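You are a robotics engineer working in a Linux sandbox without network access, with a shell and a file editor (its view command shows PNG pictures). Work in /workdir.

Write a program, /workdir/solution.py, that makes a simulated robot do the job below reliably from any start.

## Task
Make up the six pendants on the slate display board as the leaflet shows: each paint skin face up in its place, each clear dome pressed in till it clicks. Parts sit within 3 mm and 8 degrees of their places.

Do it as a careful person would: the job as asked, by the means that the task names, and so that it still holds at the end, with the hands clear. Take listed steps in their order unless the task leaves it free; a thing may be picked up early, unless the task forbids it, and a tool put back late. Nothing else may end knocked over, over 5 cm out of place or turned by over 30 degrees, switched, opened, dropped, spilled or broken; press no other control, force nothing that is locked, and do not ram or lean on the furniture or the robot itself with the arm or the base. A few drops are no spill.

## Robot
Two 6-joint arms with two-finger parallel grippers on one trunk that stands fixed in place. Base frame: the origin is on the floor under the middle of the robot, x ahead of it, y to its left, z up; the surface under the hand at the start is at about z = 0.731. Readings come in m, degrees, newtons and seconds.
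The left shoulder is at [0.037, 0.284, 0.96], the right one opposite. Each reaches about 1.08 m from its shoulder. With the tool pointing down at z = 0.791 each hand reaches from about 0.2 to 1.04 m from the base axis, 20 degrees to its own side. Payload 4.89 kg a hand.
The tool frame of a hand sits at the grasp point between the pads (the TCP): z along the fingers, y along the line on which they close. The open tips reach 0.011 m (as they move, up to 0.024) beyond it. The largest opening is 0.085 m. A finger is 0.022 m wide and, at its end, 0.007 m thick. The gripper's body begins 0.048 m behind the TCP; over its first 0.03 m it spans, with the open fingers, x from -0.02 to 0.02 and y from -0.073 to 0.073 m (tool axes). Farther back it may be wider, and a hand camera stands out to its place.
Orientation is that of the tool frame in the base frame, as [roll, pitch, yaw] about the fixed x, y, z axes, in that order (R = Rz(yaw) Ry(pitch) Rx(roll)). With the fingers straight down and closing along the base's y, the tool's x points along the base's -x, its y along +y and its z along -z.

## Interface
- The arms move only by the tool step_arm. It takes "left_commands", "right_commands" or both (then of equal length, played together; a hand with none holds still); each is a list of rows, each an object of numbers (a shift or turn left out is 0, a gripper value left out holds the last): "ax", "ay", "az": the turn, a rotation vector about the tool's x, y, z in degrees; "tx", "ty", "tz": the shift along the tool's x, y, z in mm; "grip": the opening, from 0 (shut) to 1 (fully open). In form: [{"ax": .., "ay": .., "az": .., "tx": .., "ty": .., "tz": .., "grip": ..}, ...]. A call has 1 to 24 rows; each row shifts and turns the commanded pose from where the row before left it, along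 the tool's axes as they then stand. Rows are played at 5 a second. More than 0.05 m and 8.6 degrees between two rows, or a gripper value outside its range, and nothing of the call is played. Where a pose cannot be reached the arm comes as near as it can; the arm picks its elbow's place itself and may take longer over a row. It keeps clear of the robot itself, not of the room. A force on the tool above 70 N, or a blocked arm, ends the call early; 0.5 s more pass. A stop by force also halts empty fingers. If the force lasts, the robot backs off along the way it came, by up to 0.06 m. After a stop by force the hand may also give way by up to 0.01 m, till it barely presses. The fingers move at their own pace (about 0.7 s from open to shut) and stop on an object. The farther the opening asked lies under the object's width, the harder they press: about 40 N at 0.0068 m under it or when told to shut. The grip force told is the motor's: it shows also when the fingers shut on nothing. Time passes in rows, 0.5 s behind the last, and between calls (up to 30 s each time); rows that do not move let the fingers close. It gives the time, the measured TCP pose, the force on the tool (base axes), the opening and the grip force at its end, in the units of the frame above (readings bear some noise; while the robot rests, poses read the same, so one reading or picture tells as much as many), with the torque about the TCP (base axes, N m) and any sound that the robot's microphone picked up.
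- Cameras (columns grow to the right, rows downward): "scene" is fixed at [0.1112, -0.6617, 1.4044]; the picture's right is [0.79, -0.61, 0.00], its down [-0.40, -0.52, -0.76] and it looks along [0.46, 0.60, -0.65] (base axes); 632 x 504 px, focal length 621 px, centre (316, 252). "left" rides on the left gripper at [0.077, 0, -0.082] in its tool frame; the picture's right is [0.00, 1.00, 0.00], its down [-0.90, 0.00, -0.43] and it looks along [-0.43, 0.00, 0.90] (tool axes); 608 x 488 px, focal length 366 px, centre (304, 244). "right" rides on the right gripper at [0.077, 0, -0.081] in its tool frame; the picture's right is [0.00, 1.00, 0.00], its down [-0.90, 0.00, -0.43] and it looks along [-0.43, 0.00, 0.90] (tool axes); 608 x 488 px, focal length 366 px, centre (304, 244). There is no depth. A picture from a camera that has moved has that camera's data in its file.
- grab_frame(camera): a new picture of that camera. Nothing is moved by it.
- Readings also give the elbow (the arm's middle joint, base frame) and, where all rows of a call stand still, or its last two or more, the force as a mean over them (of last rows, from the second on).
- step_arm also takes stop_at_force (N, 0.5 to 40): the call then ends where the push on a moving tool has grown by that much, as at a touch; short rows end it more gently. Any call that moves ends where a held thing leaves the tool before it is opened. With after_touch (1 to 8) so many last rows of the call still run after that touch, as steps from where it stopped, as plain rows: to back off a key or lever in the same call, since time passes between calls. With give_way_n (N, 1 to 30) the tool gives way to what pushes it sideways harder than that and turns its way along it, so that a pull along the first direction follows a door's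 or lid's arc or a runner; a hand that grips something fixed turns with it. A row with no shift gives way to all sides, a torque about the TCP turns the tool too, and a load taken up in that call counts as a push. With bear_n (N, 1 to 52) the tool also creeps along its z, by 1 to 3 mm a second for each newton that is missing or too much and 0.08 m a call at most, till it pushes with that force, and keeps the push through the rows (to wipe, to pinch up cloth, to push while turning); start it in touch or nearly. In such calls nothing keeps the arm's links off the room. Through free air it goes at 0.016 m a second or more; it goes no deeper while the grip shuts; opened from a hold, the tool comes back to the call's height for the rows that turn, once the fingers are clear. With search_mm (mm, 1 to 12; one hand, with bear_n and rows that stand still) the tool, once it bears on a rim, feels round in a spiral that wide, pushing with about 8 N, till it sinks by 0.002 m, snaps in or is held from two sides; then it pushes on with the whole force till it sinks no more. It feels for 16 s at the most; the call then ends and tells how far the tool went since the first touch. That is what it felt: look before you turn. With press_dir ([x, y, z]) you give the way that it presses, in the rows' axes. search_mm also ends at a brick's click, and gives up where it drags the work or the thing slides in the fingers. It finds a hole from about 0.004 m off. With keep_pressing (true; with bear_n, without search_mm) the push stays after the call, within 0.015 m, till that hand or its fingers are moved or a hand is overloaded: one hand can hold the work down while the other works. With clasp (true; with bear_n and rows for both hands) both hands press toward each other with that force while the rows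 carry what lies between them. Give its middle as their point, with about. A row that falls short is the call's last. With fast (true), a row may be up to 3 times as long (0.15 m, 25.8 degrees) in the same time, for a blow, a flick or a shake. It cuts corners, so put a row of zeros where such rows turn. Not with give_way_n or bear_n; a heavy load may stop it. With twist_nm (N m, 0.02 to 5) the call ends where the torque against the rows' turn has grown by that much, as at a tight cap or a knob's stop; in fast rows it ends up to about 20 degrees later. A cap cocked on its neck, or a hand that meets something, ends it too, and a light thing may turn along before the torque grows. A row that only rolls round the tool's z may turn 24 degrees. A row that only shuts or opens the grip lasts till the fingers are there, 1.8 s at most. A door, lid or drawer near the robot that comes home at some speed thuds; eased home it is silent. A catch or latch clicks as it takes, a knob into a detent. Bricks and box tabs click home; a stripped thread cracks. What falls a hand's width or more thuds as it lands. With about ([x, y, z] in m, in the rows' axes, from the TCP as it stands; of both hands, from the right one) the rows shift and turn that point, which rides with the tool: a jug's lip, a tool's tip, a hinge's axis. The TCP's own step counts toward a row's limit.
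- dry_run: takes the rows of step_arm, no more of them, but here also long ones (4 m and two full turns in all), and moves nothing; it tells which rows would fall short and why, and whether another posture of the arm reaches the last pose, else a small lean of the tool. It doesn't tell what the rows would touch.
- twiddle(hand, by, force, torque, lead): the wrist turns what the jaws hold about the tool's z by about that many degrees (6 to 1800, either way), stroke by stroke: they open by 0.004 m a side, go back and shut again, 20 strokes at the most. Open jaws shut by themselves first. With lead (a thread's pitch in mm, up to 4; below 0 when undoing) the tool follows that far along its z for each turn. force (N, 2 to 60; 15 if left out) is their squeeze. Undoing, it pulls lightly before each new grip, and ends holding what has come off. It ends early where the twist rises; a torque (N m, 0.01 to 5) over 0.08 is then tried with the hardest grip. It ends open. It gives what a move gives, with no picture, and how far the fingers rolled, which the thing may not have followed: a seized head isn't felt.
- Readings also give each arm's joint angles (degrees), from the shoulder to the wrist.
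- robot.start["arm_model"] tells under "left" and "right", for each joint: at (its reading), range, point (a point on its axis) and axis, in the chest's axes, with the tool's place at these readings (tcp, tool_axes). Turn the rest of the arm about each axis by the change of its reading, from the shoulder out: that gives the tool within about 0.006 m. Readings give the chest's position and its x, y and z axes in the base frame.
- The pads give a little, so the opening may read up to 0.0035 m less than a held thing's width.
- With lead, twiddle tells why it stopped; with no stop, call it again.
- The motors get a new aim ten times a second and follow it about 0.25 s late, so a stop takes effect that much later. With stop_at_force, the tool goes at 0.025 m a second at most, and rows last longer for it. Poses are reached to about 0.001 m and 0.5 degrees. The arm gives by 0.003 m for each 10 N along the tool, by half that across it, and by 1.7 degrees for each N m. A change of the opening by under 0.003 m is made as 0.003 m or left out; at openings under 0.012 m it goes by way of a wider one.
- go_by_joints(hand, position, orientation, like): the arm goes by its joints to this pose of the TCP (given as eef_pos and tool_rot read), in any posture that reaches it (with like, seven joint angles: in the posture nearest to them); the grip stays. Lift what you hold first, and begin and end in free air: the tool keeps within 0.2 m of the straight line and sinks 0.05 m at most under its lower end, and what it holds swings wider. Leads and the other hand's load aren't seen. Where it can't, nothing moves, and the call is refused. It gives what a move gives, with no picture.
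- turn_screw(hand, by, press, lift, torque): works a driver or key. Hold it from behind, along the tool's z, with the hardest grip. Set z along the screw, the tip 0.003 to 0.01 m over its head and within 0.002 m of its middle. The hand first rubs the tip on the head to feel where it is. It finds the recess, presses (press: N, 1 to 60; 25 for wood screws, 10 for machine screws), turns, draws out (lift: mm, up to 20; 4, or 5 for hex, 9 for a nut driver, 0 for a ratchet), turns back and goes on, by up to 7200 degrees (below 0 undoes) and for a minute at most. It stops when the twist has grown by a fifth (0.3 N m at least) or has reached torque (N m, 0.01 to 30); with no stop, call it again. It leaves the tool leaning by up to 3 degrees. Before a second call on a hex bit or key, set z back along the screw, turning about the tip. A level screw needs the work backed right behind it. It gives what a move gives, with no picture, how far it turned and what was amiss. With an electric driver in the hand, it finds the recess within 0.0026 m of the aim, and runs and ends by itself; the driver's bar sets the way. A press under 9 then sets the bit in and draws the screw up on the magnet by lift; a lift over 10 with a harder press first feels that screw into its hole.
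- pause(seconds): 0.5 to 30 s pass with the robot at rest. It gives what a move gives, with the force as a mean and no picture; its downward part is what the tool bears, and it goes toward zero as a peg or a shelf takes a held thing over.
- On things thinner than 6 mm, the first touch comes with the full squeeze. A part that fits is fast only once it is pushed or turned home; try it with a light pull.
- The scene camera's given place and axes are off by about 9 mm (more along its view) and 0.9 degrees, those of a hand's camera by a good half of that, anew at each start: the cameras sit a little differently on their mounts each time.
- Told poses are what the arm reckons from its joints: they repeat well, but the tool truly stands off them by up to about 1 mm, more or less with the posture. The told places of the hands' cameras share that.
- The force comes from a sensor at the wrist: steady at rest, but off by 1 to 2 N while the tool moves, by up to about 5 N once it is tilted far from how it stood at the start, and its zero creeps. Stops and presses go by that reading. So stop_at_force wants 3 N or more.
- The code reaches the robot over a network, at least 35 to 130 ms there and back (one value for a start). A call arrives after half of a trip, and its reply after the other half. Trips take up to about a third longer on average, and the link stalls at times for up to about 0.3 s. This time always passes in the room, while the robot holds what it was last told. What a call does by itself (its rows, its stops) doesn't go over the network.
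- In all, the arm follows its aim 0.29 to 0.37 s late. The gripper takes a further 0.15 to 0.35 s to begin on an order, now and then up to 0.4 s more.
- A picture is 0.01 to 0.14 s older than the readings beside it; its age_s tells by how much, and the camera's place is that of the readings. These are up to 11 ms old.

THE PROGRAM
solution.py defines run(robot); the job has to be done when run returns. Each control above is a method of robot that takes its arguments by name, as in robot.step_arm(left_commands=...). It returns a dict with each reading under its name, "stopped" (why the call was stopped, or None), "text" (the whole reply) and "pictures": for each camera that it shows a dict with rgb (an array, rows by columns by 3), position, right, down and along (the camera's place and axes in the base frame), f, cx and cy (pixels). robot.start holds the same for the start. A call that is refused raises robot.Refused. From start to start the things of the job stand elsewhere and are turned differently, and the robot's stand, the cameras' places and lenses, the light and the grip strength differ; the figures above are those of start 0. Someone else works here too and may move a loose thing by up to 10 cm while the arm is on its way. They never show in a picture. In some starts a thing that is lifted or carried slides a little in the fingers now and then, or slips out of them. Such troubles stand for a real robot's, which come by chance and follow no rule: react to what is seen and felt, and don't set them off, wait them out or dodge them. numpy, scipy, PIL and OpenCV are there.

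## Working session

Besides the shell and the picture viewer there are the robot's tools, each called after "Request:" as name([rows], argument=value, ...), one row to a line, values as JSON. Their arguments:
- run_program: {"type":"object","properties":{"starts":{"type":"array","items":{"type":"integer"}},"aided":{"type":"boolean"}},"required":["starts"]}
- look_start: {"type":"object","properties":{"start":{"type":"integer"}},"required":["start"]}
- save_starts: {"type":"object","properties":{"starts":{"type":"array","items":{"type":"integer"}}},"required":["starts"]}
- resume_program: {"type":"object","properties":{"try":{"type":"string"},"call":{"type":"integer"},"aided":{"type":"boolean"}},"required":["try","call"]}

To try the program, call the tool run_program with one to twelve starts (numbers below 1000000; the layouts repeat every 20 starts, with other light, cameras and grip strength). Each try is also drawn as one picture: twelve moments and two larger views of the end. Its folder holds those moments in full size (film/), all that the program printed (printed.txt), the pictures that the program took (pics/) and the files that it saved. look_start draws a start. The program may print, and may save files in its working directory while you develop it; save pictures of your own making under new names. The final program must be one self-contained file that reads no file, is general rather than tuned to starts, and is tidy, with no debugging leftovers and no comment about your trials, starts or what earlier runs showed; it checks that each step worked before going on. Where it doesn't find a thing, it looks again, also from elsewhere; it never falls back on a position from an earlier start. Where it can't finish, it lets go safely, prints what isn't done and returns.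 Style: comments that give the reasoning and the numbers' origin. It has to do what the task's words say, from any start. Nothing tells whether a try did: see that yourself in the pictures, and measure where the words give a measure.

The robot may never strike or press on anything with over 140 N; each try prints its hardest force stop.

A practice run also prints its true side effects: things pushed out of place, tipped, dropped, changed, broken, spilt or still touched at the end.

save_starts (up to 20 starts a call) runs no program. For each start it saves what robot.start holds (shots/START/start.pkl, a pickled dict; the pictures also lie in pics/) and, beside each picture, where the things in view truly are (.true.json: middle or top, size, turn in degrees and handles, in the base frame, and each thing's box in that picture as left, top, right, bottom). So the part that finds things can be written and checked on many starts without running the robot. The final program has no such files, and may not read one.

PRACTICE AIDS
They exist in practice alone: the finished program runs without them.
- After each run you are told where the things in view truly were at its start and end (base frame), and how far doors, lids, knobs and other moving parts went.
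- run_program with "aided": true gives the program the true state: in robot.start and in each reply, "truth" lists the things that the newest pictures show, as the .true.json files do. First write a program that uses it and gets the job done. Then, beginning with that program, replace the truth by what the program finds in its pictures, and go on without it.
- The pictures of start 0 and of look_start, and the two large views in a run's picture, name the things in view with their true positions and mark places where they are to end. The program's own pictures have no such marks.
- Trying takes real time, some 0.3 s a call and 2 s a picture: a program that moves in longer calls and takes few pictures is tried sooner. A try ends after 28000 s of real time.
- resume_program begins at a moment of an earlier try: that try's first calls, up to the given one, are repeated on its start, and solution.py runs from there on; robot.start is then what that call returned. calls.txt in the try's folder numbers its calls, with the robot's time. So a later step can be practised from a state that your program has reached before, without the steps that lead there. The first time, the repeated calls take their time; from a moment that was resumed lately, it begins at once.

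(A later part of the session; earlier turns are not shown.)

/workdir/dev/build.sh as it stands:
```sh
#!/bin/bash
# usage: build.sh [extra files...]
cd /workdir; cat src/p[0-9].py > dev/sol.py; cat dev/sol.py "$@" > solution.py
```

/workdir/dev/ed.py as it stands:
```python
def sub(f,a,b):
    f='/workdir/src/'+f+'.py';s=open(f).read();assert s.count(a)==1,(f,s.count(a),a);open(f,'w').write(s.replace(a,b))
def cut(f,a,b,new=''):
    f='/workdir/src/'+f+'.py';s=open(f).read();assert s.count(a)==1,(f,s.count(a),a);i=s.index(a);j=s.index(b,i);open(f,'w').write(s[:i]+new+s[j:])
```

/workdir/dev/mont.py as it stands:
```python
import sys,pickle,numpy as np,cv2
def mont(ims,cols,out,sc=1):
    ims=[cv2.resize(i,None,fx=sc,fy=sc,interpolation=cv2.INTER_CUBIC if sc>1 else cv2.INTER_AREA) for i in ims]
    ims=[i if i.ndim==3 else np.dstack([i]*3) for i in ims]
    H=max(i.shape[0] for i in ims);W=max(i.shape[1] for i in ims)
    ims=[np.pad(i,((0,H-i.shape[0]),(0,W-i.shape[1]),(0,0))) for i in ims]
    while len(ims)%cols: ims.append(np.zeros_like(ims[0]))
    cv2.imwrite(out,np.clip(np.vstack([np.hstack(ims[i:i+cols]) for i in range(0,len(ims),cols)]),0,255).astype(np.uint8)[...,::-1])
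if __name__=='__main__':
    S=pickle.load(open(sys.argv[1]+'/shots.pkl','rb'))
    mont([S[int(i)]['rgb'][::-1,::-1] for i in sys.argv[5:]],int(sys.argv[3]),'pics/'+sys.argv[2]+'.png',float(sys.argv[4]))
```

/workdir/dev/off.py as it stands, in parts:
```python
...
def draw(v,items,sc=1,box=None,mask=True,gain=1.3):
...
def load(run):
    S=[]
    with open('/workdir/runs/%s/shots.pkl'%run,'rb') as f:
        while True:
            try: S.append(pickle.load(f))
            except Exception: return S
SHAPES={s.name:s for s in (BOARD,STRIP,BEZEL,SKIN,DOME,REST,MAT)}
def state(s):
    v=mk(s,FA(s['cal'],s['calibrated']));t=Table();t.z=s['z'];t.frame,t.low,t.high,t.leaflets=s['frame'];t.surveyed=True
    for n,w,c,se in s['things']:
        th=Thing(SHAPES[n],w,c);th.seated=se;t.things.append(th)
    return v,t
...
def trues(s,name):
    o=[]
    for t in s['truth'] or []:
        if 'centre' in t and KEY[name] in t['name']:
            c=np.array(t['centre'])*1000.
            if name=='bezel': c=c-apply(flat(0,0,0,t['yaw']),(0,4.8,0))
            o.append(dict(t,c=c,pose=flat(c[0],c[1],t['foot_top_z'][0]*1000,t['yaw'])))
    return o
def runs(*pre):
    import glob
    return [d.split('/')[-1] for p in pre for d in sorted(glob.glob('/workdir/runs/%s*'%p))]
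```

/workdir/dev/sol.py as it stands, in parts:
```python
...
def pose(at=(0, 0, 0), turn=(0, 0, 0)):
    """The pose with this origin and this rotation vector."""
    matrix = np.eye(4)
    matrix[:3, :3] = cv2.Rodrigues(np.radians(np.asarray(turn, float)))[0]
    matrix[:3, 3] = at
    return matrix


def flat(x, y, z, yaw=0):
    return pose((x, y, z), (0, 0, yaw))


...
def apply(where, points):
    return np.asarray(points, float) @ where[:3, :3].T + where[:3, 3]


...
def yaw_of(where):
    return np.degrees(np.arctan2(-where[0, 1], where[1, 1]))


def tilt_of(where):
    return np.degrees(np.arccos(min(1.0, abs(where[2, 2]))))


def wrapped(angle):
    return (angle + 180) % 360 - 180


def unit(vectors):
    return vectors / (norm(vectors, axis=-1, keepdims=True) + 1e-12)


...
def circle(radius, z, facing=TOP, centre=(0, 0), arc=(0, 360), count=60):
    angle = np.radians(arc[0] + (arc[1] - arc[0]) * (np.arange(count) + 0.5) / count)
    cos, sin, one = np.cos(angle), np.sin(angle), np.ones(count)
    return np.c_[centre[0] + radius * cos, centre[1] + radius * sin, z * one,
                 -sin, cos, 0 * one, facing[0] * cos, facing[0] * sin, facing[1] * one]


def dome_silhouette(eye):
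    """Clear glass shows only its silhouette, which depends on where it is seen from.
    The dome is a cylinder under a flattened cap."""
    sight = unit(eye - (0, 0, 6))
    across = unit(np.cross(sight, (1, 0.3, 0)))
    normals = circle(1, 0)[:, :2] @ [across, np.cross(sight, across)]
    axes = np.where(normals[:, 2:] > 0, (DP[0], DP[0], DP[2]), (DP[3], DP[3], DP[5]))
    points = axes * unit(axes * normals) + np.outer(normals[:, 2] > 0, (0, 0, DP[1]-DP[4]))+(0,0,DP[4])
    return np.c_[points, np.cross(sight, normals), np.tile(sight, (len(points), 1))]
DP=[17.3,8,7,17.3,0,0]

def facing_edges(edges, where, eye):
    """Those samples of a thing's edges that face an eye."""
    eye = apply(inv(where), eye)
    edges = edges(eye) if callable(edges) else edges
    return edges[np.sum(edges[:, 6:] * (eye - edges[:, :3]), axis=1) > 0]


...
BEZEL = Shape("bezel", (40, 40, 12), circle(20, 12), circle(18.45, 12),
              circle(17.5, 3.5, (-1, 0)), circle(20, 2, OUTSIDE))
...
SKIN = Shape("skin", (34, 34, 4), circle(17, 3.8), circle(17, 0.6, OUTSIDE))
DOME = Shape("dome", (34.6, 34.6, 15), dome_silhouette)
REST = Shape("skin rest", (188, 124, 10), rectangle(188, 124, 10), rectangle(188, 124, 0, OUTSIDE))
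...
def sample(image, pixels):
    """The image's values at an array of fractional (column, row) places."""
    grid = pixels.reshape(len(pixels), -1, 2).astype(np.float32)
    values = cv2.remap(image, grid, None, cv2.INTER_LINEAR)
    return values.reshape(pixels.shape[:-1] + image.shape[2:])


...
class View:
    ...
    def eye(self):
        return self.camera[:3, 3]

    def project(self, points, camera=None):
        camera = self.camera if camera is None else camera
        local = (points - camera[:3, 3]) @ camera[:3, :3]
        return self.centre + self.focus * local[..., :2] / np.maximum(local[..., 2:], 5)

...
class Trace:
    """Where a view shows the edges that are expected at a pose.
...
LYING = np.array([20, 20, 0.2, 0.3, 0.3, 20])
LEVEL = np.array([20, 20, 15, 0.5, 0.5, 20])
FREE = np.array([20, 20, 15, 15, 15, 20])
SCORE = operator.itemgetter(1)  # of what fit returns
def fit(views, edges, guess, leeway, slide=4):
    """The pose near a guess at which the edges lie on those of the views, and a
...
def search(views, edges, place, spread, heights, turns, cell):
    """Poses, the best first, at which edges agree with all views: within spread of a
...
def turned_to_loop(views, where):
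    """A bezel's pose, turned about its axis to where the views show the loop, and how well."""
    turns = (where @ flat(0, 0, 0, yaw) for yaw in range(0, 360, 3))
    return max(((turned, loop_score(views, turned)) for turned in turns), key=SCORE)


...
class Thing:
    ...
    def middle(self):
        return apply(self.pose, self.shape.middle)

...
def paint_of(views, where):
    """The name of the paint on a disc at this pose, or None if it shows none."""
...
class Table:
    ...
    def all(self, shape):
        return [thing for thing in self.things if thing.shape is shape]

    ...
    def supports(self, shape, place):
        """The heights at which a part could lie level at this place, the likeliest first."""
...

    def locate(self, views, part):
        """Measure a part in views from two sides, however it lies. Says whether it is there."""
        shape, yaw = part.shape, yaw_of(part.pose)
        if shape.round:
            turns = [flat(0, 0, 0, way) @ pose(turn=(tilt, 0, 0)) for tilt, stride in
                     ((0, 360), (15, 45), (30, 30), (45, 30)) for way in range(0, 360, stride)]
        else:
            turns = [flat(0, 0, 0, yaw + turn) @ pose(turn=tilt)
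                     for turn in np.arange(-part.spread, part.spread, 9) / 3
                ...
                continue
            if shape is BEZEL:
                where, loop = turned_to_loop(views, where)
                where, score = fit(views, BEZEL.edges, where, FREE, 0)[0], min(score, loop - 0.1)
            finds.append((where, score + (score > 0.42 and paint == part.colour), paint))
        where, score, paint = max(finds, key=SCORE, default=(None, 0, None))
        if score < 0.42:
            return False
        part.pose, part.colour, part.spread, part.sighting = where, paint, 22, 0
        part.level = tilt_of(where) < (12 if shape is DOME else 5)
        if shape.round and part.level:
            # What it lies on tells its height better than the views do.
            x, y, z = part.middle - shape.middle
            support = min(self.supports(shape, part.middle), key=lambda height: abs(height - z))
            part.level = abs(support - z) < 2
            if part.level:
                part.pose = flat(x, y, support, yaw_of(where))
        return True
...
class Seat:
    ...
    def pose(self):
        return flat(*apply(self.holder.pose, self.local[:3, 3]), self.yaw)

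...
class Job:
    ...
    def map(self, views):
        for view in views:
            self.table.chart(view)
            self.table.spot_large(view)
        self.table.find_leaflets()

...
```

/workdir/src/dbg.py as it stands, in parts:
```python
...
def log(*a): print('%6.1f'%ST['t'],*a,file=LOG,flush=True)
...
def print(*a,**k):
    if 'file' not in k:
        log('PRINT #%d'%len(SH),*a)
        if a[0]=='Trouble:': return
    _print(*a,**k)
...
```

```bash
cd /workdir/dev && grep -hv "PAIR\|MULTI" ../runs/015*/log.txt | cut -c1-600; cat > t29.py <<'EOF'
from off import *
import sol
def pairs(*pre):
    for r in runs(*pre):
        S=load(r)
        for l in open('/workdir/runs/%s/log.txt'%r):
            w=l.split()
            if len(w)>1 and w[1]=='PAIR': yield r,S,w[2],int(w[3]),int(w[4]),*map(float,w[5:8]),None if w[8]=='None' else w[8]
if __name__=='__main__':
  for r,S,name,i,j,x,y,yaw,col in pairs('014','015'):
    if name not in sys.argv[1:]: continue
    v,tb=state(S[j]);v0,_=state(S[i]);sh=SHAPES[name]
    p=min(tb.all(sh),key=lambda t:norm(t.middle[:2]-(x,y)));t0=time.time();F=[]
    f0=sol.fit
    def f(*a,**k): r=f0(*a,**k);F.append((*r,a[2]));return r
    sol.fit=f;ok=tb.locate([v0,v],p);sol.fit=f0
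    T=[t for s in S[i:j+1] for t in trues(s,name) if norm(t['c'][:2]-(x,y))<22]
    b=max(F,key=SCORE) if F else (p.pose,0,p.pose)
    print(r[-3:],i,name,ok,p.level,p.colour,'d',T and apply(b[0],sh.middle)-T[0]['c'],'tilt %.0f from %.0f dyaw %.0f'%(tilt_of(b[0]),tilt_of(b[2]),wrapped(yaw_of(p.pose)-T[0]['yaw']) if T else 999),np.array([f[1] for f in F]),'%.1fs'%(time.time()-t0),'base %.0f'%np.degrees(np.arccos(unit(v.eye-p.middle)@unit(v0.eye-p.middle))))
EOF
python t29.py strip bezel skin dome
```

```text
  87.6 lower touch True tips 20.9
  89.1 calibrate right [-1.23 -3.76 -9.3  -0.1  -0.26  0.29] on board (547.4 92.8 733.1 y169.9 t0.1) TRUE d(0.4 -0.2) foot733 y170 t0
 128.1 lower touch True tips 18.4
 129.5 calibrate left [ 2.84  0.37 -7.17  0.29  0.12  0.11] on board (547.7 92.7 733.5 y170.1 t0.1) TRUE d(0.7 -0.3) foot733 y170 t0
 129.5 survey z 733.1 board(547,92) strip(352,113) mat(436,-164) skin rest(596,-166) strip(578,476) dome(394,-162) blue(566,-227) bezel(458,364) bezel(353,301) bezel(450,441) bezel(313,484) dome(409,-77) dome(307,-20) dome(335,-175) pink(628,-163) purple(566,-164) bezel(557,332) green(565,-106) red(627,-105) yellow(628,-226) bezel(757,385) dome(469,-326) dome(579,-342) dome(775,-947)
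 239.1 END real 246 cpu 67 pics 52
  78.9 PRINT #15 Trouble: the views of the board do not agree
 118.1 lower touch True tips 26.2
 119.7 calibrate right [-2.66 -1.51  7.6  -0.23 -0.35 -0.29] on board (606.3 98.2 725.4 y98.0 t0.1) TRUE d(-0.7 0.2) foot725 y-82 t0
 160.9 lower touch True tips 17.6
 162.5 calibrate left [ 7.29  4.05 -7.49 -0.11 -0.03 -0.63] on board (606.5 98.1 724.8 y98.2 t0.1) TRUE d(-0.5 0.1) foot725 y-82 t0
 162.5 survey z 725.4 board(607,100) strip(449,127) mat(421,-116) strip(759,366) skin rest(597,-148) red(644,-95) bezel(613,275) bezel(408,345) blue(552,-200) bezel(467,258) bezel(471,519) dome(329,-87) dome(371,140) bezel(595,406) pink(627,-155) bezel(602,475) purple(568,-139) green(584,-79) dome(596,410) dome(387,-130) yellow(611,-215) dome(434,-228) dome(490,-330) dome(392,-284)
 286.4 END real 265 cpu 67 pics 60
  84.3 lower touch True tips 13.3
  86.0 calibrate right [-0.74  0.61 -2.68  0.11  0.25  0.01] on board (567.7 -30.6 736.2 y57.2 t0.2) TRUE d(0.7 0.4) foot736 y-123 t0
 127.3 lower touch True tips 17.9
 128.8 calibrate left [ 3.8   0.11  6.79  0.03  0.16 -0.35] on board (568.0 -31.4 736.2 y57.3 t0.1) TRUE d(1.0 -0.4) foot736 y-123 t0
 128.8 survey z 736.2 board(569,-30) strip(394,9) mat(405,-264) strip(678,208) skin rest(552,-277) blue(511,-333) bezel(372,155) bezel(309,-65) purple(522,-271) dome(360,-243) bezel(423,315) bezel(513,401) dome(309,-161) dome(291,-251) yellow(572,-343) pink(583,-286) green(531,-213) bezel(633,353) red(592,-223) dome(742,-341) dome(515,305) bezel(512,304) dome(380,156) dome(437,-442) dome(305,-411)
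 249.1 END real 247 cpu 64 pics 52
  84.1 lower touch True tips 16.4
  85.8 calibrate right [  5.32  -3.28 -12.42   0.41   0.61   0.09] on strip (555.6 194.6 740.4 y-60.1 t0.3) TRUE d(-0.4 0.6) foot740 y-60 t0
 127.9 lower touch True tips 17.8
 129.3 calibrate left [-3.47 -2.51 -2.74 -0.05 -0.19  0.15] on board (730.7 240.2 740.2 y133.6 t0.1) TRUE d(0.7 0.2) foot740 y134 t0
 129.3 survey z 740.4 board(730,239) strip(555,194) strip(599,642) skin rest(881,48) mat(720,-41) bezel(449,315) bezel(541,393) bezel(682,423) bezel(316,487) bezel(504,473) bezel(397,463) dome(522,246) blue(900,-17) pink(907,70) green(814,74) red(868,114) purple(859,28) dome(805,-94) dome(871,-184) dome(738,-246) dome(617,19) dome(639,-108) yellow(949,23) dome(683,-157)
 262.2 END real 258 cpu 59 pics 52
102 22 strip True True None d [ 0.13 -0.49  0.59] tilt 0 from 0 dyaw 0 [0.9] 1.3s base 39
102 24 strip True True None d [-0.07 -0.07  0.19] tilt 0 from 0 dyaw 0 [0.91] 1.2s base 40
102 26 bezel True True None d [-0.23  0.    0.17] tilt 0 from 0 dyaw 1 [0.79 0.79] 1.3s base 40
102 28 bezel False True None d [-0.68  3.   -0.14] tilt 3 from 0 dyaw 5 [0.35 0.3  0.17] 1.3s base 40
102 30 bezel True True None d [-0.07 -0.36  0.17] tilt 0 from 0 dyaw 0 [0.75 0.76 0.12] 1.3s base 40
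102 32 skin True True pink d [-0.05 -0.81  1.03] tilt 1 from 0 dyaw 89 [0.77 0.31 0.25 0.2  0.18 0.18] 1.1s base 41
102 34 skin True True purple d [-0.13 -1.05  0.68] tilt 0 from 0 dyaw 89 [0.78 0.19 0.18 0.22 0.22 0.19 0.17 0.2 ] 1.2s base 41
102 36 skin True True green d [ 0.97 -1.1   0.85] tilt 0 from 0 dyaw 89 [0.82 0.2  0.19 0.25 0.21 0.17 0.19 0.23] 1.1s base 40
102 38 dome True True None d [ 0.17 -1.    0.54] tilt 2 from 0 dyaw 30 [0.81 0.2  0.32 0.19 0.28 0.17 0.21 0.26] 1.2s base 40
102 46 dome True True None d [] tilt 6 from 15 dyaw 999 [0.7  0.18 0.19 0.17 0.17 0.16 0.16 0.22] 1.2s base 40
102 48 dome True True None d [] tilt 3 from 15 dyaw 999 [0.78 0.2  0.16 0.18 0.14 0.14 0.12 0.12] 1.2s base 39
102 50 dome True False None d [] tilt 26 from 30 dyaw 999 [0.58 0.12 0.21 0.21 0.21 0.25 0.18 0.24] 1.2s base 40
100 22 strip True True None d [ 0.59 -0.07  0.06] tilt 0 from 0 dyaw -0 [0.95 0.23] 1.2s base 40
100 24 strip True True None d [0.78 0.66 0.03] tilt 0 from 0 dyaw -0 [0.92] 1.2s base 40
100 26 bezel True True None d [ 0.37  0.06 -0.4 ] tilt 0 from 1 dyaw -0 [0.79 0.87 0.16 0.15] 1.3s base 39
100 28 bezel True True None d [ 0.6  -0.26 -0.01] tilt 1 from 5 dyaw 0 [0.51 0.78 0.16 0.14] 1.3s base 39
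100 30 bezel True True None d [-0.38 -0.05  0.25] tilt 2 from 9 dyaw -0 [0.63 0.75 0.2  0.21 0.15 0.13] 1.3s base 40
100 32 skin True True blue d [-0.16 -0.48  0.37] tilt 1 from 0 dyaw 90 [0.81 0.22 0.2  0.19 0.21 0.21 0.2 ] 1.2s base 41
100 34 skin True True pink d [0.38 0.15 0.48] tilt 1 from 0 dyaw 90 [0.71 0.25 0.2  0.23 0.21 0.18 0.22] 1.2s base 40
100 36 skin True True purple d [ 0.22 -0.19  0.47] tilt 1 from 0 dyaw 90 [0.82 0.27 0.13 0.18 0.18 0.2  0.21] 1.2s base 41
100 38 dome True True None d [] tilt 2 from 0 dyaw 999 [0.79 0.3  0.24 0.19] 1.2s base 40
100 46 dome False True None d [] tilt 29 from 30 dyaw 999 [0.36 0.14 0.23 0.18 0.24 0.28 0.11 0.27] 1.2s base 40
100 48 dome False True None d [] tilt 28 from 30 dyaw 999 [0.37 0.2  0.14 0.11 0.13 0.2  0.18 0.19] 1.2s base 40
100 50 dome False True None d [ 1.54 -0.7   0.22] tilt 32 from 30 dyaw -94 [0.34 0.17 0.13 0.23 0.18 0.13 0.07 0.17] 1.2s base 40
103 30 strip True True None d [-0.25  0.37  0.58] tilt 0 from 0 dyaw 0 [0.92] 1.2s base 40
103 32 strip True True None d [-0.9  -0.41  0.69] tilt 0 from 0 dyaw 1 [0.86] 1.2s base 40
103 34 bezel True True None d [-0.68  0.85 -0.09] tilt 0 from 5 dyaw 1 [0.57 0.81 0.24 0.15 0.18 0.17] 1.3s base 40
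103 36 bezel True False None d [ 0.54  0.75 -0.2 ] tilt 7 from 2 dyaw 2 [0.42 0.56 0.15] 1.3s base 39
103 38 bezel True True None d [-1.28 -0.06 -0.07] tilt 0 from 0 dyaw 0 [0.76 0.77 0.32 0.19 0.15] 1.4s base 39
103 40 skin True True red d [-0.15  1.1   0.54] tilt 0 from 0 dyaw 105 [0.75 0.3  0.2  0.24 0.21 0.24 0.19 0.22] 1.2s base 40
103 42 skin True True blue d [-0.48  0.47  0.34] tilt 1 from 0 dyaw 105 [0.74 0.19 0.2  0.16 0.19 0.2  0.19 0.21] 1.2s base 40
103 44 skin True True pink d [-0.51  0.33  0.21] tilt 1 from 0 dyaw 105 [0.71 0.27 0.15 0.25 0.29] 1.2s base 40
103 46 dome False True None d [] tilt 34 from 30 dyaw 999 [0.39 0.17 0.2  0.18 0.24 0.18 0.18 0.18] 1.3s base 40
103 54 dome True False None d [] tilt 13 from 15 dyaw 999 [0.66 0.16 0.15 0.15] 1.2s base 39
103 56 dome False True None d [] tilt 50 from 45 dyaw 999 [0.24 0.25 0.17 0.17] 1.2s base 40
103 58 dome False True None d [] tilt 43 from 45 dyaw 999 [0.24 0.29 0.18 0.25] 1.2s base 40
105 22 strip True True None d [0.65 0.6  0.39] tilt 0 from 0 dyaw 0 [0.96] 1.3s base 40
105 24 strip True True None d [0.78 0.32 0.25] tilt 0 from 0 dyaw 0 [0.95] 1.3s base 40
105 26 bezel True True None d [ 0.58  0.06 -0.45] tilt 0 from 2 dyaw 0 [0.75 0.86 0.16 0.16] 1.4s base 40
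105 28 bezel True True None d [-0.49  0.67 -0.11] tilt 1 from 7 dyaw -0 [0.55 0.77 0.25 0.18 0.17 0.16] 1.4s base 39
105 30 bezel True False None d [ 1.02  1.25 -0.5 ] tilt 12 from 13 dyaw -3 [0.46 0.53 0.27 0.25] 1.4s base 40
105 32 skin True True blue d [0.38 0.32 0.07] tilt 1 from 0 dyaw 99 [0.85 0.23 0.16 0.24 0.22 0.3  0.22] 1.2s base 40
105 34 skin True True purple d [-0.    0.71  0.6 ] tilt 1 from 0 dyaw 99 [0.86 0.2  0.22 0.18] 1.2s base 40
105 36 skin True True yellow d [0.6  0.71 0.5 ] tilt 2 from 0 dyaw 99 [0.64 0.21 0.24 0.26 0.2  0.25 0.22 0.24] 1.3s base 39
105 38 dome True True None d [ 0.72  0.28 -0.24] tilt 1 from 0 dyaw -1 [0.81 0.21 0.25 0.23 0.28 0.24] 1.3s base 40
105 46 dome False True None d [] tilt 44 from 45 dyaw 999 [0.42 0.29 0.24 0.14 0.15 0.24 0.19 0.15] 1.3s base 40
105 48 dome True False None d [] tilt 29 from 30 dyaw 999 [0.54 0.2  0.22 0.13 0.18 0.14 0.15 0.15] 1.3s base 40
105 50 dome True False None d [] tilt 15 from 15 dyaw 999 [0.53 0.18 0.23 0.22 0.18 0.16 0.21] 1.3s base 40
118 22 strip True True None d [ 0.39  0.25 -0.  ] tilt 0 from 0 dyaw -0 [0.95] 1.3s base 40
118 24 strip True True None d [0.37 0.13 0.16] tilt 0 from 0 dyaw -0 [0.94] 1.3s base 40
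118 26 bezel True True None d [ 0.4  -0.28 -0.31] tilt 0 from 0 dyaw -0 [0.92 0.92 0.2  0.18 0.15 0.17] 1.4s base 40
118 28 bezel True True None d [ 0.48 -0.11 -0.03] tilt 2 from 5 dyaw -1 [0.52 0.68 0.19 0.2 ] 1.4s base 40
118 30 bezel True True None d [ 0.77 -0.14 -0.26] tilt 0 from 4 dyaw 0 [0.62 0.9  0.21 0.17 0.19] 1.5s base 40
118 32 skin True True blue d [ 0.2  -0.47  0.43] tilt 0 from 0 dyaw 49 [0.84 0.21 0.23 0.21 0.19 0.29 0.21 0.17] 1.3s base 50
118 34 skin True True pink d [0.45 0.01 0.41] tilt 0 from 0 dyaw 49 [0.83 0.25 0.19 0.23 0.2 ] 1.3s base 52
118 36 skin True True green d [0.8  0.22 0.41] tilt 0 from 0 dyaw 49 [0.72 0.28 0.12 0.21 0.22 0.21 0.23 0.19] 1.3s base 40
118 38 dome False True None d [] tilt 4 from 15 dyaw 999 [0.4  0.23 0.13 0.25 0.19 0.18 0.23] 1.3s base 40
118 46 dome True False None d [] tilt 26 from 30 dyaw 999 [0.53 0.13 0.16 0.18 0.27 0.26 0.25 0.22] 1.3s base 47
118 48 dome False True None d [] tilt 30 from 30 dyaw 999 [0.32 0.16 0.22 0.2  0.2 ] 1.2s base 40
118 50 dome False True None d [] tilt 35 from 30 dyaw 999 [0.38 0.14 0.14 0.16 0.22 0.2  0.22 0.06] 1.3s base 40
```

```bash
cd /workdir/dev && cat > t30.py <<'EOF'
from off import *
import sol
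def multis():
    for r in runs('014','015'):
        S=load(r)
        for l in open('/workdir/runs/%s/log.txt'%r):
            w=l.split()
            if len(w)>1 and w[1]=='MULTI':
                i,j=int(w[2])-2,int(w[3]);V=[state(s)[0] for s in S[i:j]];tb=state(S[i])[1]
                x,y=map(float,w[4:6]);z=tb.supports(DOME,(x,y,0))[0]
                g=search(V[:2],DOME.edges,(x,y,z),15,[z],[np.eye(4)],1)
                w,s=fit(V,DOME.edges,g[0] if g else flat(x,y,z),LYING,4)
                yield r,V,w,s
if __name__=='__main__':
    ims=[]
    for r,V,w,s in multis():
        print(r,w[:3,3],s,np.array([Trace(v,DOME.edges,w).score for v in V]))
        for v in (V[0],V[1],V[3],V[6]):
            d=norm(v.eye-w[:3,3]);im=draw(v,[(DOME.edges,w)],d/50,160,mask=False,gain=1.4);ims.append(im)
    mont(ims,4,'/workdir/pics/m.png',1)
EOF
python t30.py
```

```text
014_start102 [ 639.13 -135.01  736.51] 0.5483504937155833 [0.78 0.85 0.62 0.8  0.71 0.78 0.68 0.55]
015_start100 [ 393.6  -162.14  739.85] 0.4366474224747657 [0.75 0.94 0.94 0.82 0.92 0.5  0.87 0.42]
015_start103 [330.64 -86.47 726.6 ] 0.5498775985752903 [0.72 0.55 0.54 0.83 0.68 0.8  0.61 0.54]
015_start105 [ 359.66 -245.53  743.04] 0.6754139101369183 [0.71 0.81 0.86 0.69 0.83 0.73 0.72 0.71]
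015_start118 [524.5  242.58 753.03] 0.20966609715204132 [0.44 0.35 0.3  0.34 0.33 0.33 0.21 0.32]
```

View /workdir/pics/m.png

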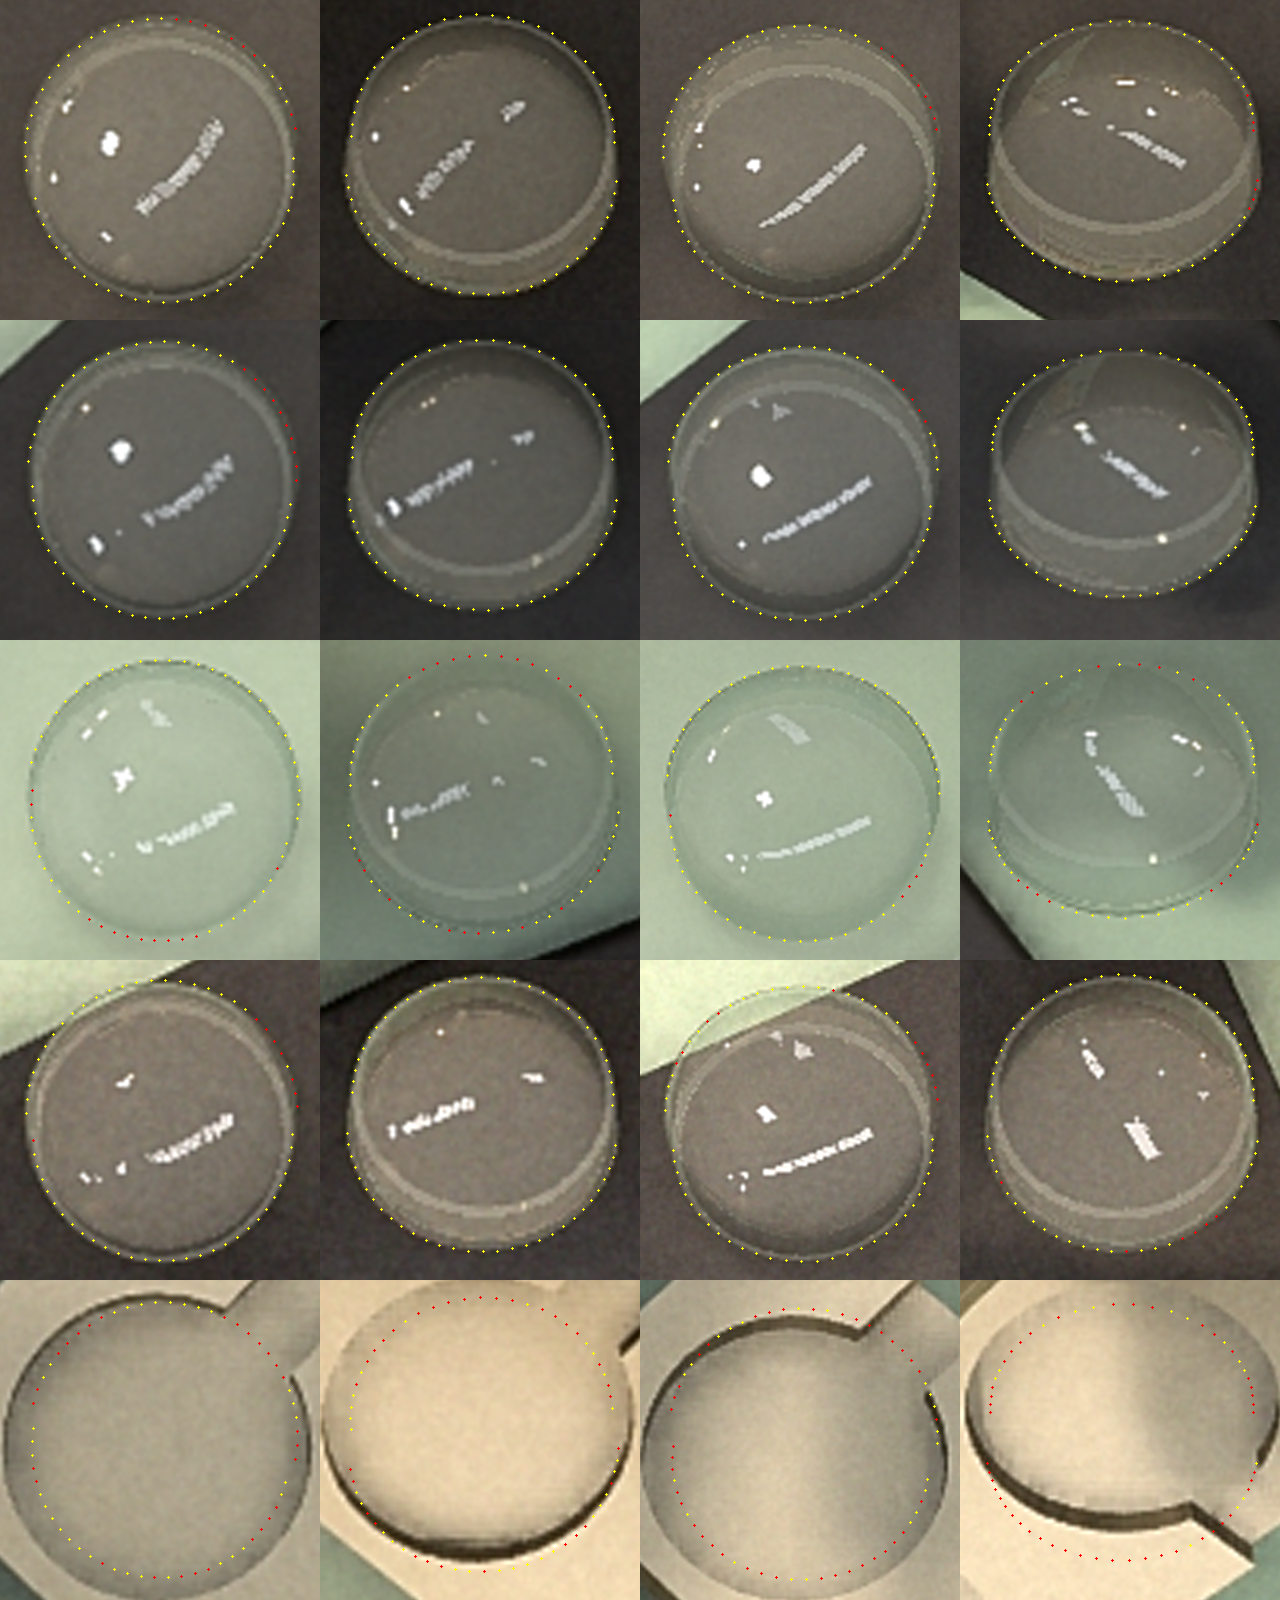

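```bash
cd /workdir/dev && cat > t31.py <<'EOF'
from t30 import *
M=[m for m in multis() if m[3]>.4]
zs=np.arange(-4,14,.25)
for r,V,w,s in M:
    for v in V:
        e=apply(inv(w),v.eye);az=np.degrees(np.arctan2(e[1],e[0]));el=np.degrees(np.arctan2(norm(e[:2])-17,e[2]))
        if el<15: continue
        pts=np.array([circle(17.3,z,arc=(az-25,az+25),count=30)[:,:3] for z in zs])
        p=sample(v.logs,v.project(apply(w,pts))).mean(axis=(1,2));d=np.gradient(p)
        k=[i for i in range(1,len(d)-1) if abs(d[i])>=max(abs(d[i-1]),abs(d[i+1])) and abs(d[i])>.25*abs(d).max()]
        print(r[-3:],'el %.0f d %.0f'%(el,norm(e)),' '.join('%.2f(%+.0f)'%(zs[i],d[i]*1000) for i in k))
# silhouette fit
from scipy.optimize import least_squares
def res(x,T):
    sol.DP[:]=x[:6];o=[]
    for k,(r,V,w,s) in enumerate(M):
        W=w@pose((*x[6+2*k:8+2*k],0));W[2,3]=Z[k]
        for v,(tg,n,wt) in zip(V,T[k]):
            e=sol.dome_silhouette(apply(inv(W),v.eye));o.append(np.sqrt(wt)*np.sum((v.project(apply(W,e[:,:3]))-tg)*n,1))
    return np.concatenate(o+[(x[:6]-[17.3,8,7,17.3,0,0.1])*.3])
Z=[736.2,739.1,725.2,742.2];x=np.r_[17.3,8,7,17.3,0,.1,np.zeros(8)]
for it in range(4):
    sol.DP[:]=x[:6];T=[]
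    for k,(r,V,w,s) in enumerate(M):
        W=w@pose((*x[6+2*k:8+2*k],0));W[2,3]=Z[k];T.append([(t.targets,t.normals,t.weights) for t in (Trace(v,DOME.edges,W,1.3) for v in V)])
    o=least_squares(res,x,args=(T,));x=o.x;print(x,np.sqrt(np.mean(o.fun**2)),np.mean([t[2].mean() for a in T for t in a]))
EOF
python t31.py
```

```text
102 el 20 d 194 0.50(+55) 3.00(-18) 11.75(+16)
102 el 23 d 153 0.00(+35) 1.75(-34) 7.25(+17)
102 el 23 d 152 -0.25(+32) 1.75(-30) 7.00(+18)
102 el 35 d 171 -0.25(+49) 11.25(+30) 12.00(-14)
100 el 24 d 205 0.00(+50) 2.25(-13) 9.75(+16)
100 el 18 d 165 0.00(+16) 2.75(-15) 9.50(+14)
100 el 19 d 165 0.25(+44) 3.25(-30) 9.25(+21)
100 el 39 d 183 0.25(+49) 10.25(+17) 12.00(+22)
103 el 21 d 192 -2.50(-3) 1.75(-4) 7.75(-2) 10.50(+6) 13.50(+2)
103 el 20 d 150 0.00(-10) 9.75(+4)
103 el 19 d 151 0.50(+5) 2.75(-7) 12.50(+4)
103 el 37 d 168 9.25(+10) 11.50(+27) 12.50(-20)
105 el 22 d 199 -1.00(+76) 9.75(+20)
105 el 21 d 157 0.50(+30) 2.75(-28) 8.75(+14)
105 el 22 d 158 0.25(+60) 2.50(-39) 7.75(+16)
105 el 21 d 175 0.25(+65) 2.75(-18)
[17.37  8.16  6.58 17.32  1.31  7.41 -0.   -0.02 -0.02 -0.02 -0.01  0.02 -0.03 -0.06] 0.5506956985607421 0.8146521804509705
[17.32  8.72  5.07 17.35  1.73  8.46  0.03 -0.05 -0.02 -0.03 -0.02  0.02 -0.05 -0.07] 0.5390748896707471 0.8457623560816815
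[17.28  9.06  3.9  17.37  1.91  8.88  0.05 -0.05 -0.02 -0.03 -0.03  0.04 -0.05 -0.05] 0.5340258943802422 0.8520385983398916
[17.26  9.28  2.87 17.38  1.99  8.95  0.06 -0.05 -0.01 -0.03 -0.04  0.04 -0.04 -0.03] 0.5297234878678782 0.8551023995406288
```

```bash
cd /workdir/dev && cat > t32.py <<'EOF'
from t30 import *
M=[m for m in multis() if m[3]>.4]
rs=np.arange(13,24,.1)
for r,V,w,s in M:
    for v in V:
        e=apply(inv(w),v.eye);az=np.degrees(np.arctan2(e[1],e[0]));o=''
        for da in (180,90,0):
            el=np.degrees(np.arctan2(norm(e[:2])*np.cos(np.radians(da))-17,e[2]))
            pts=np.array([circle(q,0,arc=(az+da-12,az+da+12),count=20)[:,:3] for q in rs])
            p=sample(v.logs,v.project(apply(w,pts))).mean(axis=(1,2));d=np.gradient(p)
            k=[i for i in range(1,len(d)-1) if abs(d[i])>=max(abs(d[i-1]),abs(d[i+1])) and abs(d[i])>.3*abs(d).max()]
            o+='| %3.0f: %-42s'%(el,' '.join('%.1f(%+.0f)'%(rs[i],d[i]*1000) for i in k[:4]))
        print(r[-3:],o)
EOF
python t32.py
```

```text
102 | -19: 16.5(+11) 17.8(-11) 18.5(-10) 20.7(-21)   |  -5: 16.2(+20) 17.3(-38)                       |   9: 15.2(-24) 16.3(+23) 17.2(-30)             
102 | -29: 16.1(+20) 22.8(-62)                       |  -6: 14.1(+19) 14.6(-19) 15.1(-17) 17.7(-55)   |  20: 16.2(+20) 17.1(-65)                       
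102 | -16: 16.3(+19) 17.6(-15) 19.4(-26) 20.4(-27)   |  -6: 16.3(+16) 17.5(-34) 18.1(-31)             |   4: 15.6(-19) 16.3(+12) 17.1(-41)             
102 | -35: 16.0(+13) 17.9(-13) 21.5(-8) 22.7(-8)     |  -7: 16.4(+20) 17.5(-36)                       |  23: 14.3(-17) 16.6(+35) 17.3(-34)             
102 | -34: 16.0(+16) 17.7(-10) 18.8(+22) 19.2(-21)   |  -7: 16.6(+10) 17.8(-33)                       |  23: 14.2(-20) 16.6(+32) 17.4(-30)             
102 |  -8: 14.4(+23) 14.9(-21) 15.2(-18) 16.0(+19)   |  -6: 16.5(+14) 17.5(-39) 18.6(-34)             |  -4: 16.5(+27) 17.6(-47) 18.4(-35)             
102 | -44: 15.4(+17) 17.3(-11)                       |  -7: 17.2(-58)                                 |  35: 17.4(-30)                                 
102 | -19: 16.1(+22) 17.4(-21) 19.9(-27)             |  -7: 16.7(+23) 18.1(-41)                       |   7: 17.3(-39)                                 
100 | -15: 16.0(+14) 17.6(-11) 19.7(-29)             |  -5: 16.2(+12) 17.5(-30)                       |   5: 15.2(-15) 16.2(+10) 17.2(-26)             
100 | -33: 16.0(+14) 16.2(+14) 17.6(-11) 23.2(-25)   |  -5: 17.5(-43) 18.0(-43)                       |  24: 17.3(-48)                                 
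100 | -20: 16.0(+19) 17.2(-17) 19.4(-18) 19.7(-18)   |  -6: 18.1(-47)                                 |   8: 15.2(-16) 15.9(-15) 17.5(-45)             
100 | -29: 15.7(+13) 22.3(-40)                       |  -6: 16.3(+15) 17.4(-36)                       |  18: 14.1(-14) 16.4(+18) 17.3(-21)             
100 | -30: 22.7(-60)                                 |  -6: 17.6(-48) 18.3(-33)                       |  19: 14.1(-26) 16.3(+35) 17.2(-52)             
100 |  -8: 15.9(+28) 17.2(-39) 18.5(-67)             |  -6: 16.4(+25) 17.7(-42) 18.5(-60)             |  -4: 18.2(-89)                                 
100 | -46: 15.7(+14) 17.3(-6) 17.8(-8) 18.2(-7)      |  -7: 16.2(+21) 17.4(-35)                       |  39: 17.0(-25)                                 
100 | -15: 16.5(+17) 17.7(-14) 19.4(-19) 20.3(-13)   |  -6: 16.3(+13) 17.4(-35)                       |   4: 14.7(-9) 16.7(-29)                        
103 | -17: 20.1(+25)                                 |  -5: 17.3(-9) 18.2(+11)                        |   7: 15.3(-5) 16.8(+8) 19.8(+3)                
103 | -30: 15.7(+6) 17.3(-8) 20.6(-9) 21.9(+4)       |  -6: 13.6(+9) 13.8(+8) 14.1(-12) 14.8(-9)      |  21: 14.2(+3) 16.8(+4) 17.7(+2) 18.3(+3)       
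103 | -18: 17.4(-12) 18.8(-7) 19.9(-6) 20.5(+19)     |  -7: 16.9(-11) 18.1(+11)                       |   6: 14.5(-4) 15.1(-5) 16.6(+9) 17.9(+3)       
103 | -32: 23.1(+19)                                 |  -7: 15.5(-3) 17.3(-5) 17.8(+5) 18.3(+9)       |  20: 13.5(-4) 17.3(+12)                        
103 | -30: 15.8(+5) 17.4(-8) 19.3(-5) 21.7(+11)      |  -7: 13.4(-4) 15.7(-3) 17.1(-5) 18.4(+8)       |  19: 16.4(+9) 17.2(-5)                         
103 |  -9: 17.0(-14) 18.5(+17)                       |  -7: 17.1(-16) 18.3(+12)                       |  -4: 17.5(-14) 18.4(+18)                       
103 | -46: 15.1(+3) 15.4(+3) 15.7(+3) 17.1(-4)       |  -8: 13.3(-2) 14.5(-2) 15.0(-3) 16.2(+7)       |  37: 13.4(-2) 17.0(+4) 19.0(+2) 19.4(+2)       
103 | -19: 20.7(+28)                                 |  -7: 17.6(-14) 18.5(+15) 18.8(+14)             |   7: 14.4(-4) 15.1(-4) 15.6(-5) 16.9(+9)       
105 | -17: 15.9(+12) 17.5(-14) 18.7(+14) 19.5(-15)   |  -5: 16.0(+16) 17.3(-41) 17.9(-34)             |   7: 15.6(-24) 16.6(+21) 17.5(-50)             
105 | -31: 15.5(+17) 17.2(-13) 21.2(-18) 21.4(-18)   |  -5: 17.4(-63) 17.6(-63) 18.1(-43)             |  22: 13.1(-25) 17.6(-78)                       
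105 | -18: 16.0(+22) 19.3(-24) 20.4(-74)             |  -6: 18.1(-66)                                 |   6: 17.4(-123)                                
105 | -32: 13.4(-7) 13.8(-11) 14.3(-13) 15.4(+8)     |  -7: 16.2(+19) 17.2(-38)                       |  21: 14.1(-13) 16.3(+29) 17.2(-35)             
105 | -33: 23.2(-81)                                 |  -7: 17.6(-70) 18.2(-49) 19.4(+24) 19.7(+26)   |  22: 16.4(+41) 17.2(-61)                       
105 |  -7: 17.2(-39) 18.3(-89)                       |  -6: 18.5(-131) 19.3(+67)                      |  -6: 17.6(-43) 18.6(-87)                       
105 | -31: 15.8(+15) 16.0(+15) 17.5(-17) 21.9(-20)   |  -6: 16.4(+21) 17.6(-52) 18.3(-26)             |  21: 17.2(-68)                                 
105 | -17: 16.3(+21) 17.6(-19) 19.5(-27) 20.6(-33)   |  -6: 16.2(+27) 17.4(-41) 18.0(-36)             |   5: 15.4(-21) 16.2(+20) 17.1(-64)             
```

```bash
cd /workdir/dev && cat > e5.py <<'EOF'
from ed import *
cut('p1','def dome_silhouette(eye):','def facing_edges(','''def dome_edges(eye):
    """Clear glass shows its silhouette, which depends on where it is seen from, and the
    far side of its foot. The dome is a cylinder, 8 high, under a flattened cap."""
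    sight = unit(eye - (0, 0, 6))
    across = unit(np.cross(sight, (1, 0.3, 0)))
    normals = circle(1, 0)[:, :2] @ [across, np.cross(sight, across)]
    on_cap = normals[:, 2:] > 0
    axes = (17.3, 17.3, 0) + on_cap * (0, 0, 7)
    points = axes * unit(axes * normals) + on_cap * (0, 0, 8)
    far = np.degrees(np.arctan2(-eye[1], -eye[0]))
    return np.r_[np.c_[points, np.cross(sight, normals), np.tile(sight, (len(points), 1))],
                 circle(16, 0, arc=(far - 70, far + 70), count=16)]


''')
sub('p1','dome_silhouette)','dome_edges)')
cut('p3','    def locate(self, views, part):','        part.pose, part.colour, part.spread, part.sighting','''    def matches(self, views, part, turns, leeway):
        """The poses, with score and paint, at which views show a part in one of some turns."""
        shape, finds = part.shape, []
        edges, cell = CUP if shape is BEZEL else shape.edges, 1 if shape.round else 2.5
        # Its like, known to be another, must not pass for it; nor any ring for a dome.
        rivals = [thing for thing in self.things if thing is not part
                  and (thing.shape is shape or shape is DOME and thing.shape.round)]

        def vacant(where):
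            return all(norm(thing.middle - apply(where, shape.middle)) > 13 for thing in rivals)

        guesses = search(views, edges, part.middle, part.spread,
                         self.z + np.arange(0, 48, 2.5 * cell), turns[::1 + len(turns) // 40], cell)
        for guess in list(filter(vacant, guesses))[:5]:
            starts = [pose(apply(guess, shape.middle)) @ turn @ pose(-shape.middle) for turn in turns]
            starts.sort(key=lambda start: -sum(Trace(view, edges, start, 1, 6).score for view in views))
            where, score = max((fit(views, edges, start, leeway, 7) for start in starts[:4]), key=SCORE)
            paint = paint_of(views, where) if shape is SKIN else None
            if shape is BEZEL and score > 0.42:
                where, loop = turned_to_loop(views, where)
                where, score = fit(views, BEZEL.edges, where, leeway, 0)[0], score * (loop > 0.5)
            if score > 0.42 and vacant(where) and (paint or shape is not SKIN):
                finds.append((where, score - (paint != part.colour), paint))
        return finds

    def locate(self, views, part):
        """Measure a part in views from two sides, however it lies. Says whether it is there."""
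        shape = part.shape
        if shape.round:
            level = [np.eye(4)]
            askew = [flat(0, 0, 0, way) @ pose(turn=(tilt, 0, 0))
                     for tilt in range(10, 51, 10) for way in range(0, 360, 600 // tilt)]
        else:
            level = [flat(0, 0, 0, yaw_of(part.pose) + turn / 2)
                     for turn in range(-part.spread, part.spread, 6)]
            askew = [turn @ pose(turn=(roll, pitch, 0)) for roll in range(-36, 37, 12)
                     for pitch in (0, 7, -7) for turn in level]
        finds = self.matches(views, part, level, LEVEL)
        if all(score < 0.72 for _, score, _ in finds):
            # With more freedom anything fits a little better, which must not count.
            finds += [(where, score - 0.06, paint)
                      for where, score, paint in self.matches(views, part, askew, FREE)]
        if not finds:
            return False
        where, _, paint = max(finds, key=SCORE)
''')
sub('p3',"part.level = tilt_of(where) < (12 if shape is DOME else 5)","part.level = tilt_of(where) < (5 if shape.round else 2)")
EOF
python e5.py; ./build.sh; sed -i 's/np.array(\[f\[1\] for f in F\])/np.array([f[1] for f in F[:10]])/' t29.py; python t29.py bezel dome
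```

```text
102 26 bezel True True None d [-0.23  0.    0.17] tilt 0 from 0 dyaw 1 [0.79 0.79 0.15 0.15 0.14] 0.3s base 40
102 28 bezel True True None d [-0.53  0.65 -0.48] tilt 0 from 0 dyaw -0 [0.77 0.75 0.21] 0.3s base 40
102 30 bezel True True None d [-0.07 -0.36  0.17] tilt 0 from 0 dyaw 0 [0.75 0.76 0.11 0.14] 0.3s base 40
102 38 dome True True None d [ 0.08 -1.    0.59] tilt 0 from 0 dyaw 22 [0.81 0.22 0.2 ] 0.2s base 40
102 46 dome True True None d [] tilt 0 from 0 dyaw 999 [0.62 0.21 0.58 0.44 0.62 0.55 0.13 0.14 0.13 0.15] 2.5s base 40
102 48 dome True True None d [] tilt 0 from 0 dyaw 999 [0.68 0.13 0.63 0.64 0.41 0.67 0.16 0.15 0.16 0.16] 2.4s base 39
102 50 dome True True None d [] tilt 4 from 10 dyaw 999 [0.63 0.71 0.72 0.68 0.68 0.19 0.17 0.2  0.16 0.17] 2.4s base 40
100 26 bezel True True None d [ 0.36  0.05 -0.41] tilt 0 from 0 dyaw -0 [0.89 0.86 0.16 0.12 0.14] 0.3s base 39
100 28 bezel True True None d [ 0.6  -0.34 -0.21] tilt 0 from 0 dyaw 0 [0.89 0.86 0.15 0.12 0.13] 0.3s base 39
100 30 bezel True True None d [-0.44 -0.39 -0.66] tilt 0 from 0 dyaw 0 [0.9  0.89 0.14] 0.3s base 40
100 38 dome True True None d [] tilt 0 from 0 dyaw 999 [0.81 0.29 0.21 0.17] 0.2s base 40
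100 46 dome True True None d [] tilt 0 from 0 dyaw 999 [0.73 0.25 0.23 0.24 0.14] 0.2s base 40
100 48 dome True True None d [] tilt 1 from 0 dyaw 999 [0.56 0.15 0.53 0.35 0.42 0.44 0.14 0.15 0.14 0.14] 2.5s base 40
100 50 dome True True None d [0.05 0.23 1.05] tilt 1 from 0 dyaw -156 [0.69 0.13 0.62 0.61 0.62 0.68 0.18 0.16 0.13 0.12] 2.5s base 40
103 34 bezel True True None d [-0.67  0.83 -0.14] tilt 0 from 0 dyaw 1 [0.82 0.81 0.18 0.14 0.18] 0.3s base 40
103 36 bezel True True None d [-0.33  0.36 -0.09] tilt 0 from 0 dyaw 0 [0.78 0.79 0.15 0.15] 0.3s base 39
103 38 bezel True True None d [-1.28 -0.06 -0.07] tilt 0 from 0 dyaw 0 [0.76 0.77 0.16 0.15 0.18] 0.3s base 39
103 46 dome True False None d [] tilt 7 from 10 dyaw 999 [0.53 0.18 0.21 0.2  0.54 0.52 0.52 0.5  0.13 0.12] 2.6s base 40
103 54 dome True False None d [] tilt 8 from 10 dyaw 999 [0.61 0.14 0.16 0.52 0.56 0.68 0.62 0.15 0.14 0.11] 2.3s base 39
103 56 dome False True None d [] tilt 31 from 30 dyaw 999 [0.15 0.26 0.22 0.28 0.16 0.12 0.27 0.18 0.13 0.22] 2.4s base 40
103 58 dome False True None d [] tilt 32 from 30 dyaw 999 [0.21 0.27 0.29 0.21 0.19] 1.5s base 40
105 26 bezel True True None d [ 0.57  0.05 -0.47] tilt 0 from 0 dyaw 0 [0.9  0.86 0.15 0.13] 0.3s base 40
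105 28 bezel True True None d [-0.32  0.62 -0.6 ] tilt 0 from 0 dyaw 0 [0.89 0.89 0.17 0.19 0.21] 0.3s base 39
105 30 bezel True True None d [0.49 0.64 0.25] tilt 0 from 0 dyaw 0 [0.91 0.89 0.26 0.13] 0.3s base 40
105 38 dome True True None d [ 0.67  0.32 -0.21] tilt 0 from 0 dyaw 1 [0.83 0.16] 0.2s base 40
105 46 dome True True None d [] tilt 4 from 10 dyaw 999 [0.38 0.65 0.15 0.17 0.17 0.4  0.36 0.34 0.34 0.65] 2.5s base 40
105 48 dome True True None d [] tilt 2 from 10 dyaw 999 [0.66 0.21 0.67 0.7  0.66 0.67 0.17 0.27 0.15 0.23] 2.5s base 40
105 50 dome True True None d [] tilt 2 from 10 dyaw 999 [0.6  0.16 0.2  0.61 0.61 0.55 0.61 0.19 0.23 0.21] 1.7s base 40
118 26 bezel True True None d [ 0.4  -0.28 -0.31] tilt 0 from 0 dyaw -0 [0.92 0.92 0.16 0.19 0.13] 0.3s base 40
118 28 bezel True True None d [ 0.25 -0.16 -0.52] tilt 0 from 0 dyaw -1 [0.84 0.8  0.14 0.15] 0.3s base 40
118 30 bezel True True None d [ 0.75 -0.14 -0.29] tilt 0 from 0 dyaw 0 [0.9  0.89 0.18 0.17] 0.3s base 40
118 38 dome True False None d [] tilt 8 from 10 dyaw 999 [0.41 0.21 0.18 0.21 0.16 0.46 0.48 0.49 0.43 0.3 ] 2.5s base 38
118 46 dome True True None d [] tilt 0 from 0 dyaw 999 [0.74 0.3  0.18 0.2  0.23] 0.2s base 46
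118 48 dome True False None d [] tilt 16 from 20 dyaw 999 [0.36 0.19 0.12 0.45 0.46 0.5  0.44 0.18 0.17 0.15] 1.7s base 40
118 50 dome True False None d [] tilt 8 from 10 dyaw 999 [0.43 0.37 0.51 0.36 0.46 0.46 0.49 0.48 0.51 0.2 ] 2.4s base 39
```

```bash
cd /workdir/dev && cat > t33.py <<'EOF'
from t29 import *
ims=[]
for r,S,name,i,j,x,y,yaw,col in pairs('014','015'):
    if '%s:%d'%(r[-3:],i) not in sys.argv[1:]: continue
    v,tb=state(S[j]);v0,_=state(S[i]);sh=SHAPES[name]
    p=min(tb.all(sh),key=lambda t:norm(t.middle[:2]-(x,y)));ok=tb.locate([v0,v],p);print(r,i,ok,p.middle-(0,0,tb.z),tilt_of(p.pose),v.grain)
    for u in (v0,v): ims.append(draw(u,[(sh.edges,p.pose)],3,150,mask=False,gain=1.4))
mont(ims,4,'/workdir/pics/m.png',1)
EOF
python t33.py 103:46 103:54 103:56 103:58 118:48 118:50 100:48 105:46
```

```text
015_start100 48 True [307.07 -18.6    7.5 ] 0.0 0.01218489
015_start103 46 True [330.7  -86.31  10.26] 1.347335801431764 0.0098020155
015_start103 54 True [370.06 140.91   9.15] 8.14101418921395 0.01086385
015_start103 56 False [596.47 410.23   3.64] 0.13219426659870054 0.009121523
015_start103 58 False [ 387.62 -130.97   10.35] 0.02006119212101248 0.009253278
015_start105 46 True [ 308.23 -160.84    7.5 ] 0.0 0.016225155
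015_start118 48 True [ 872.67 -183.58    9.52] 15.55263806069292 0.004943686
015_start118 50 True [ 739.93 -247.23    8.7 ] 8.105097321688019 0.0066439444
```

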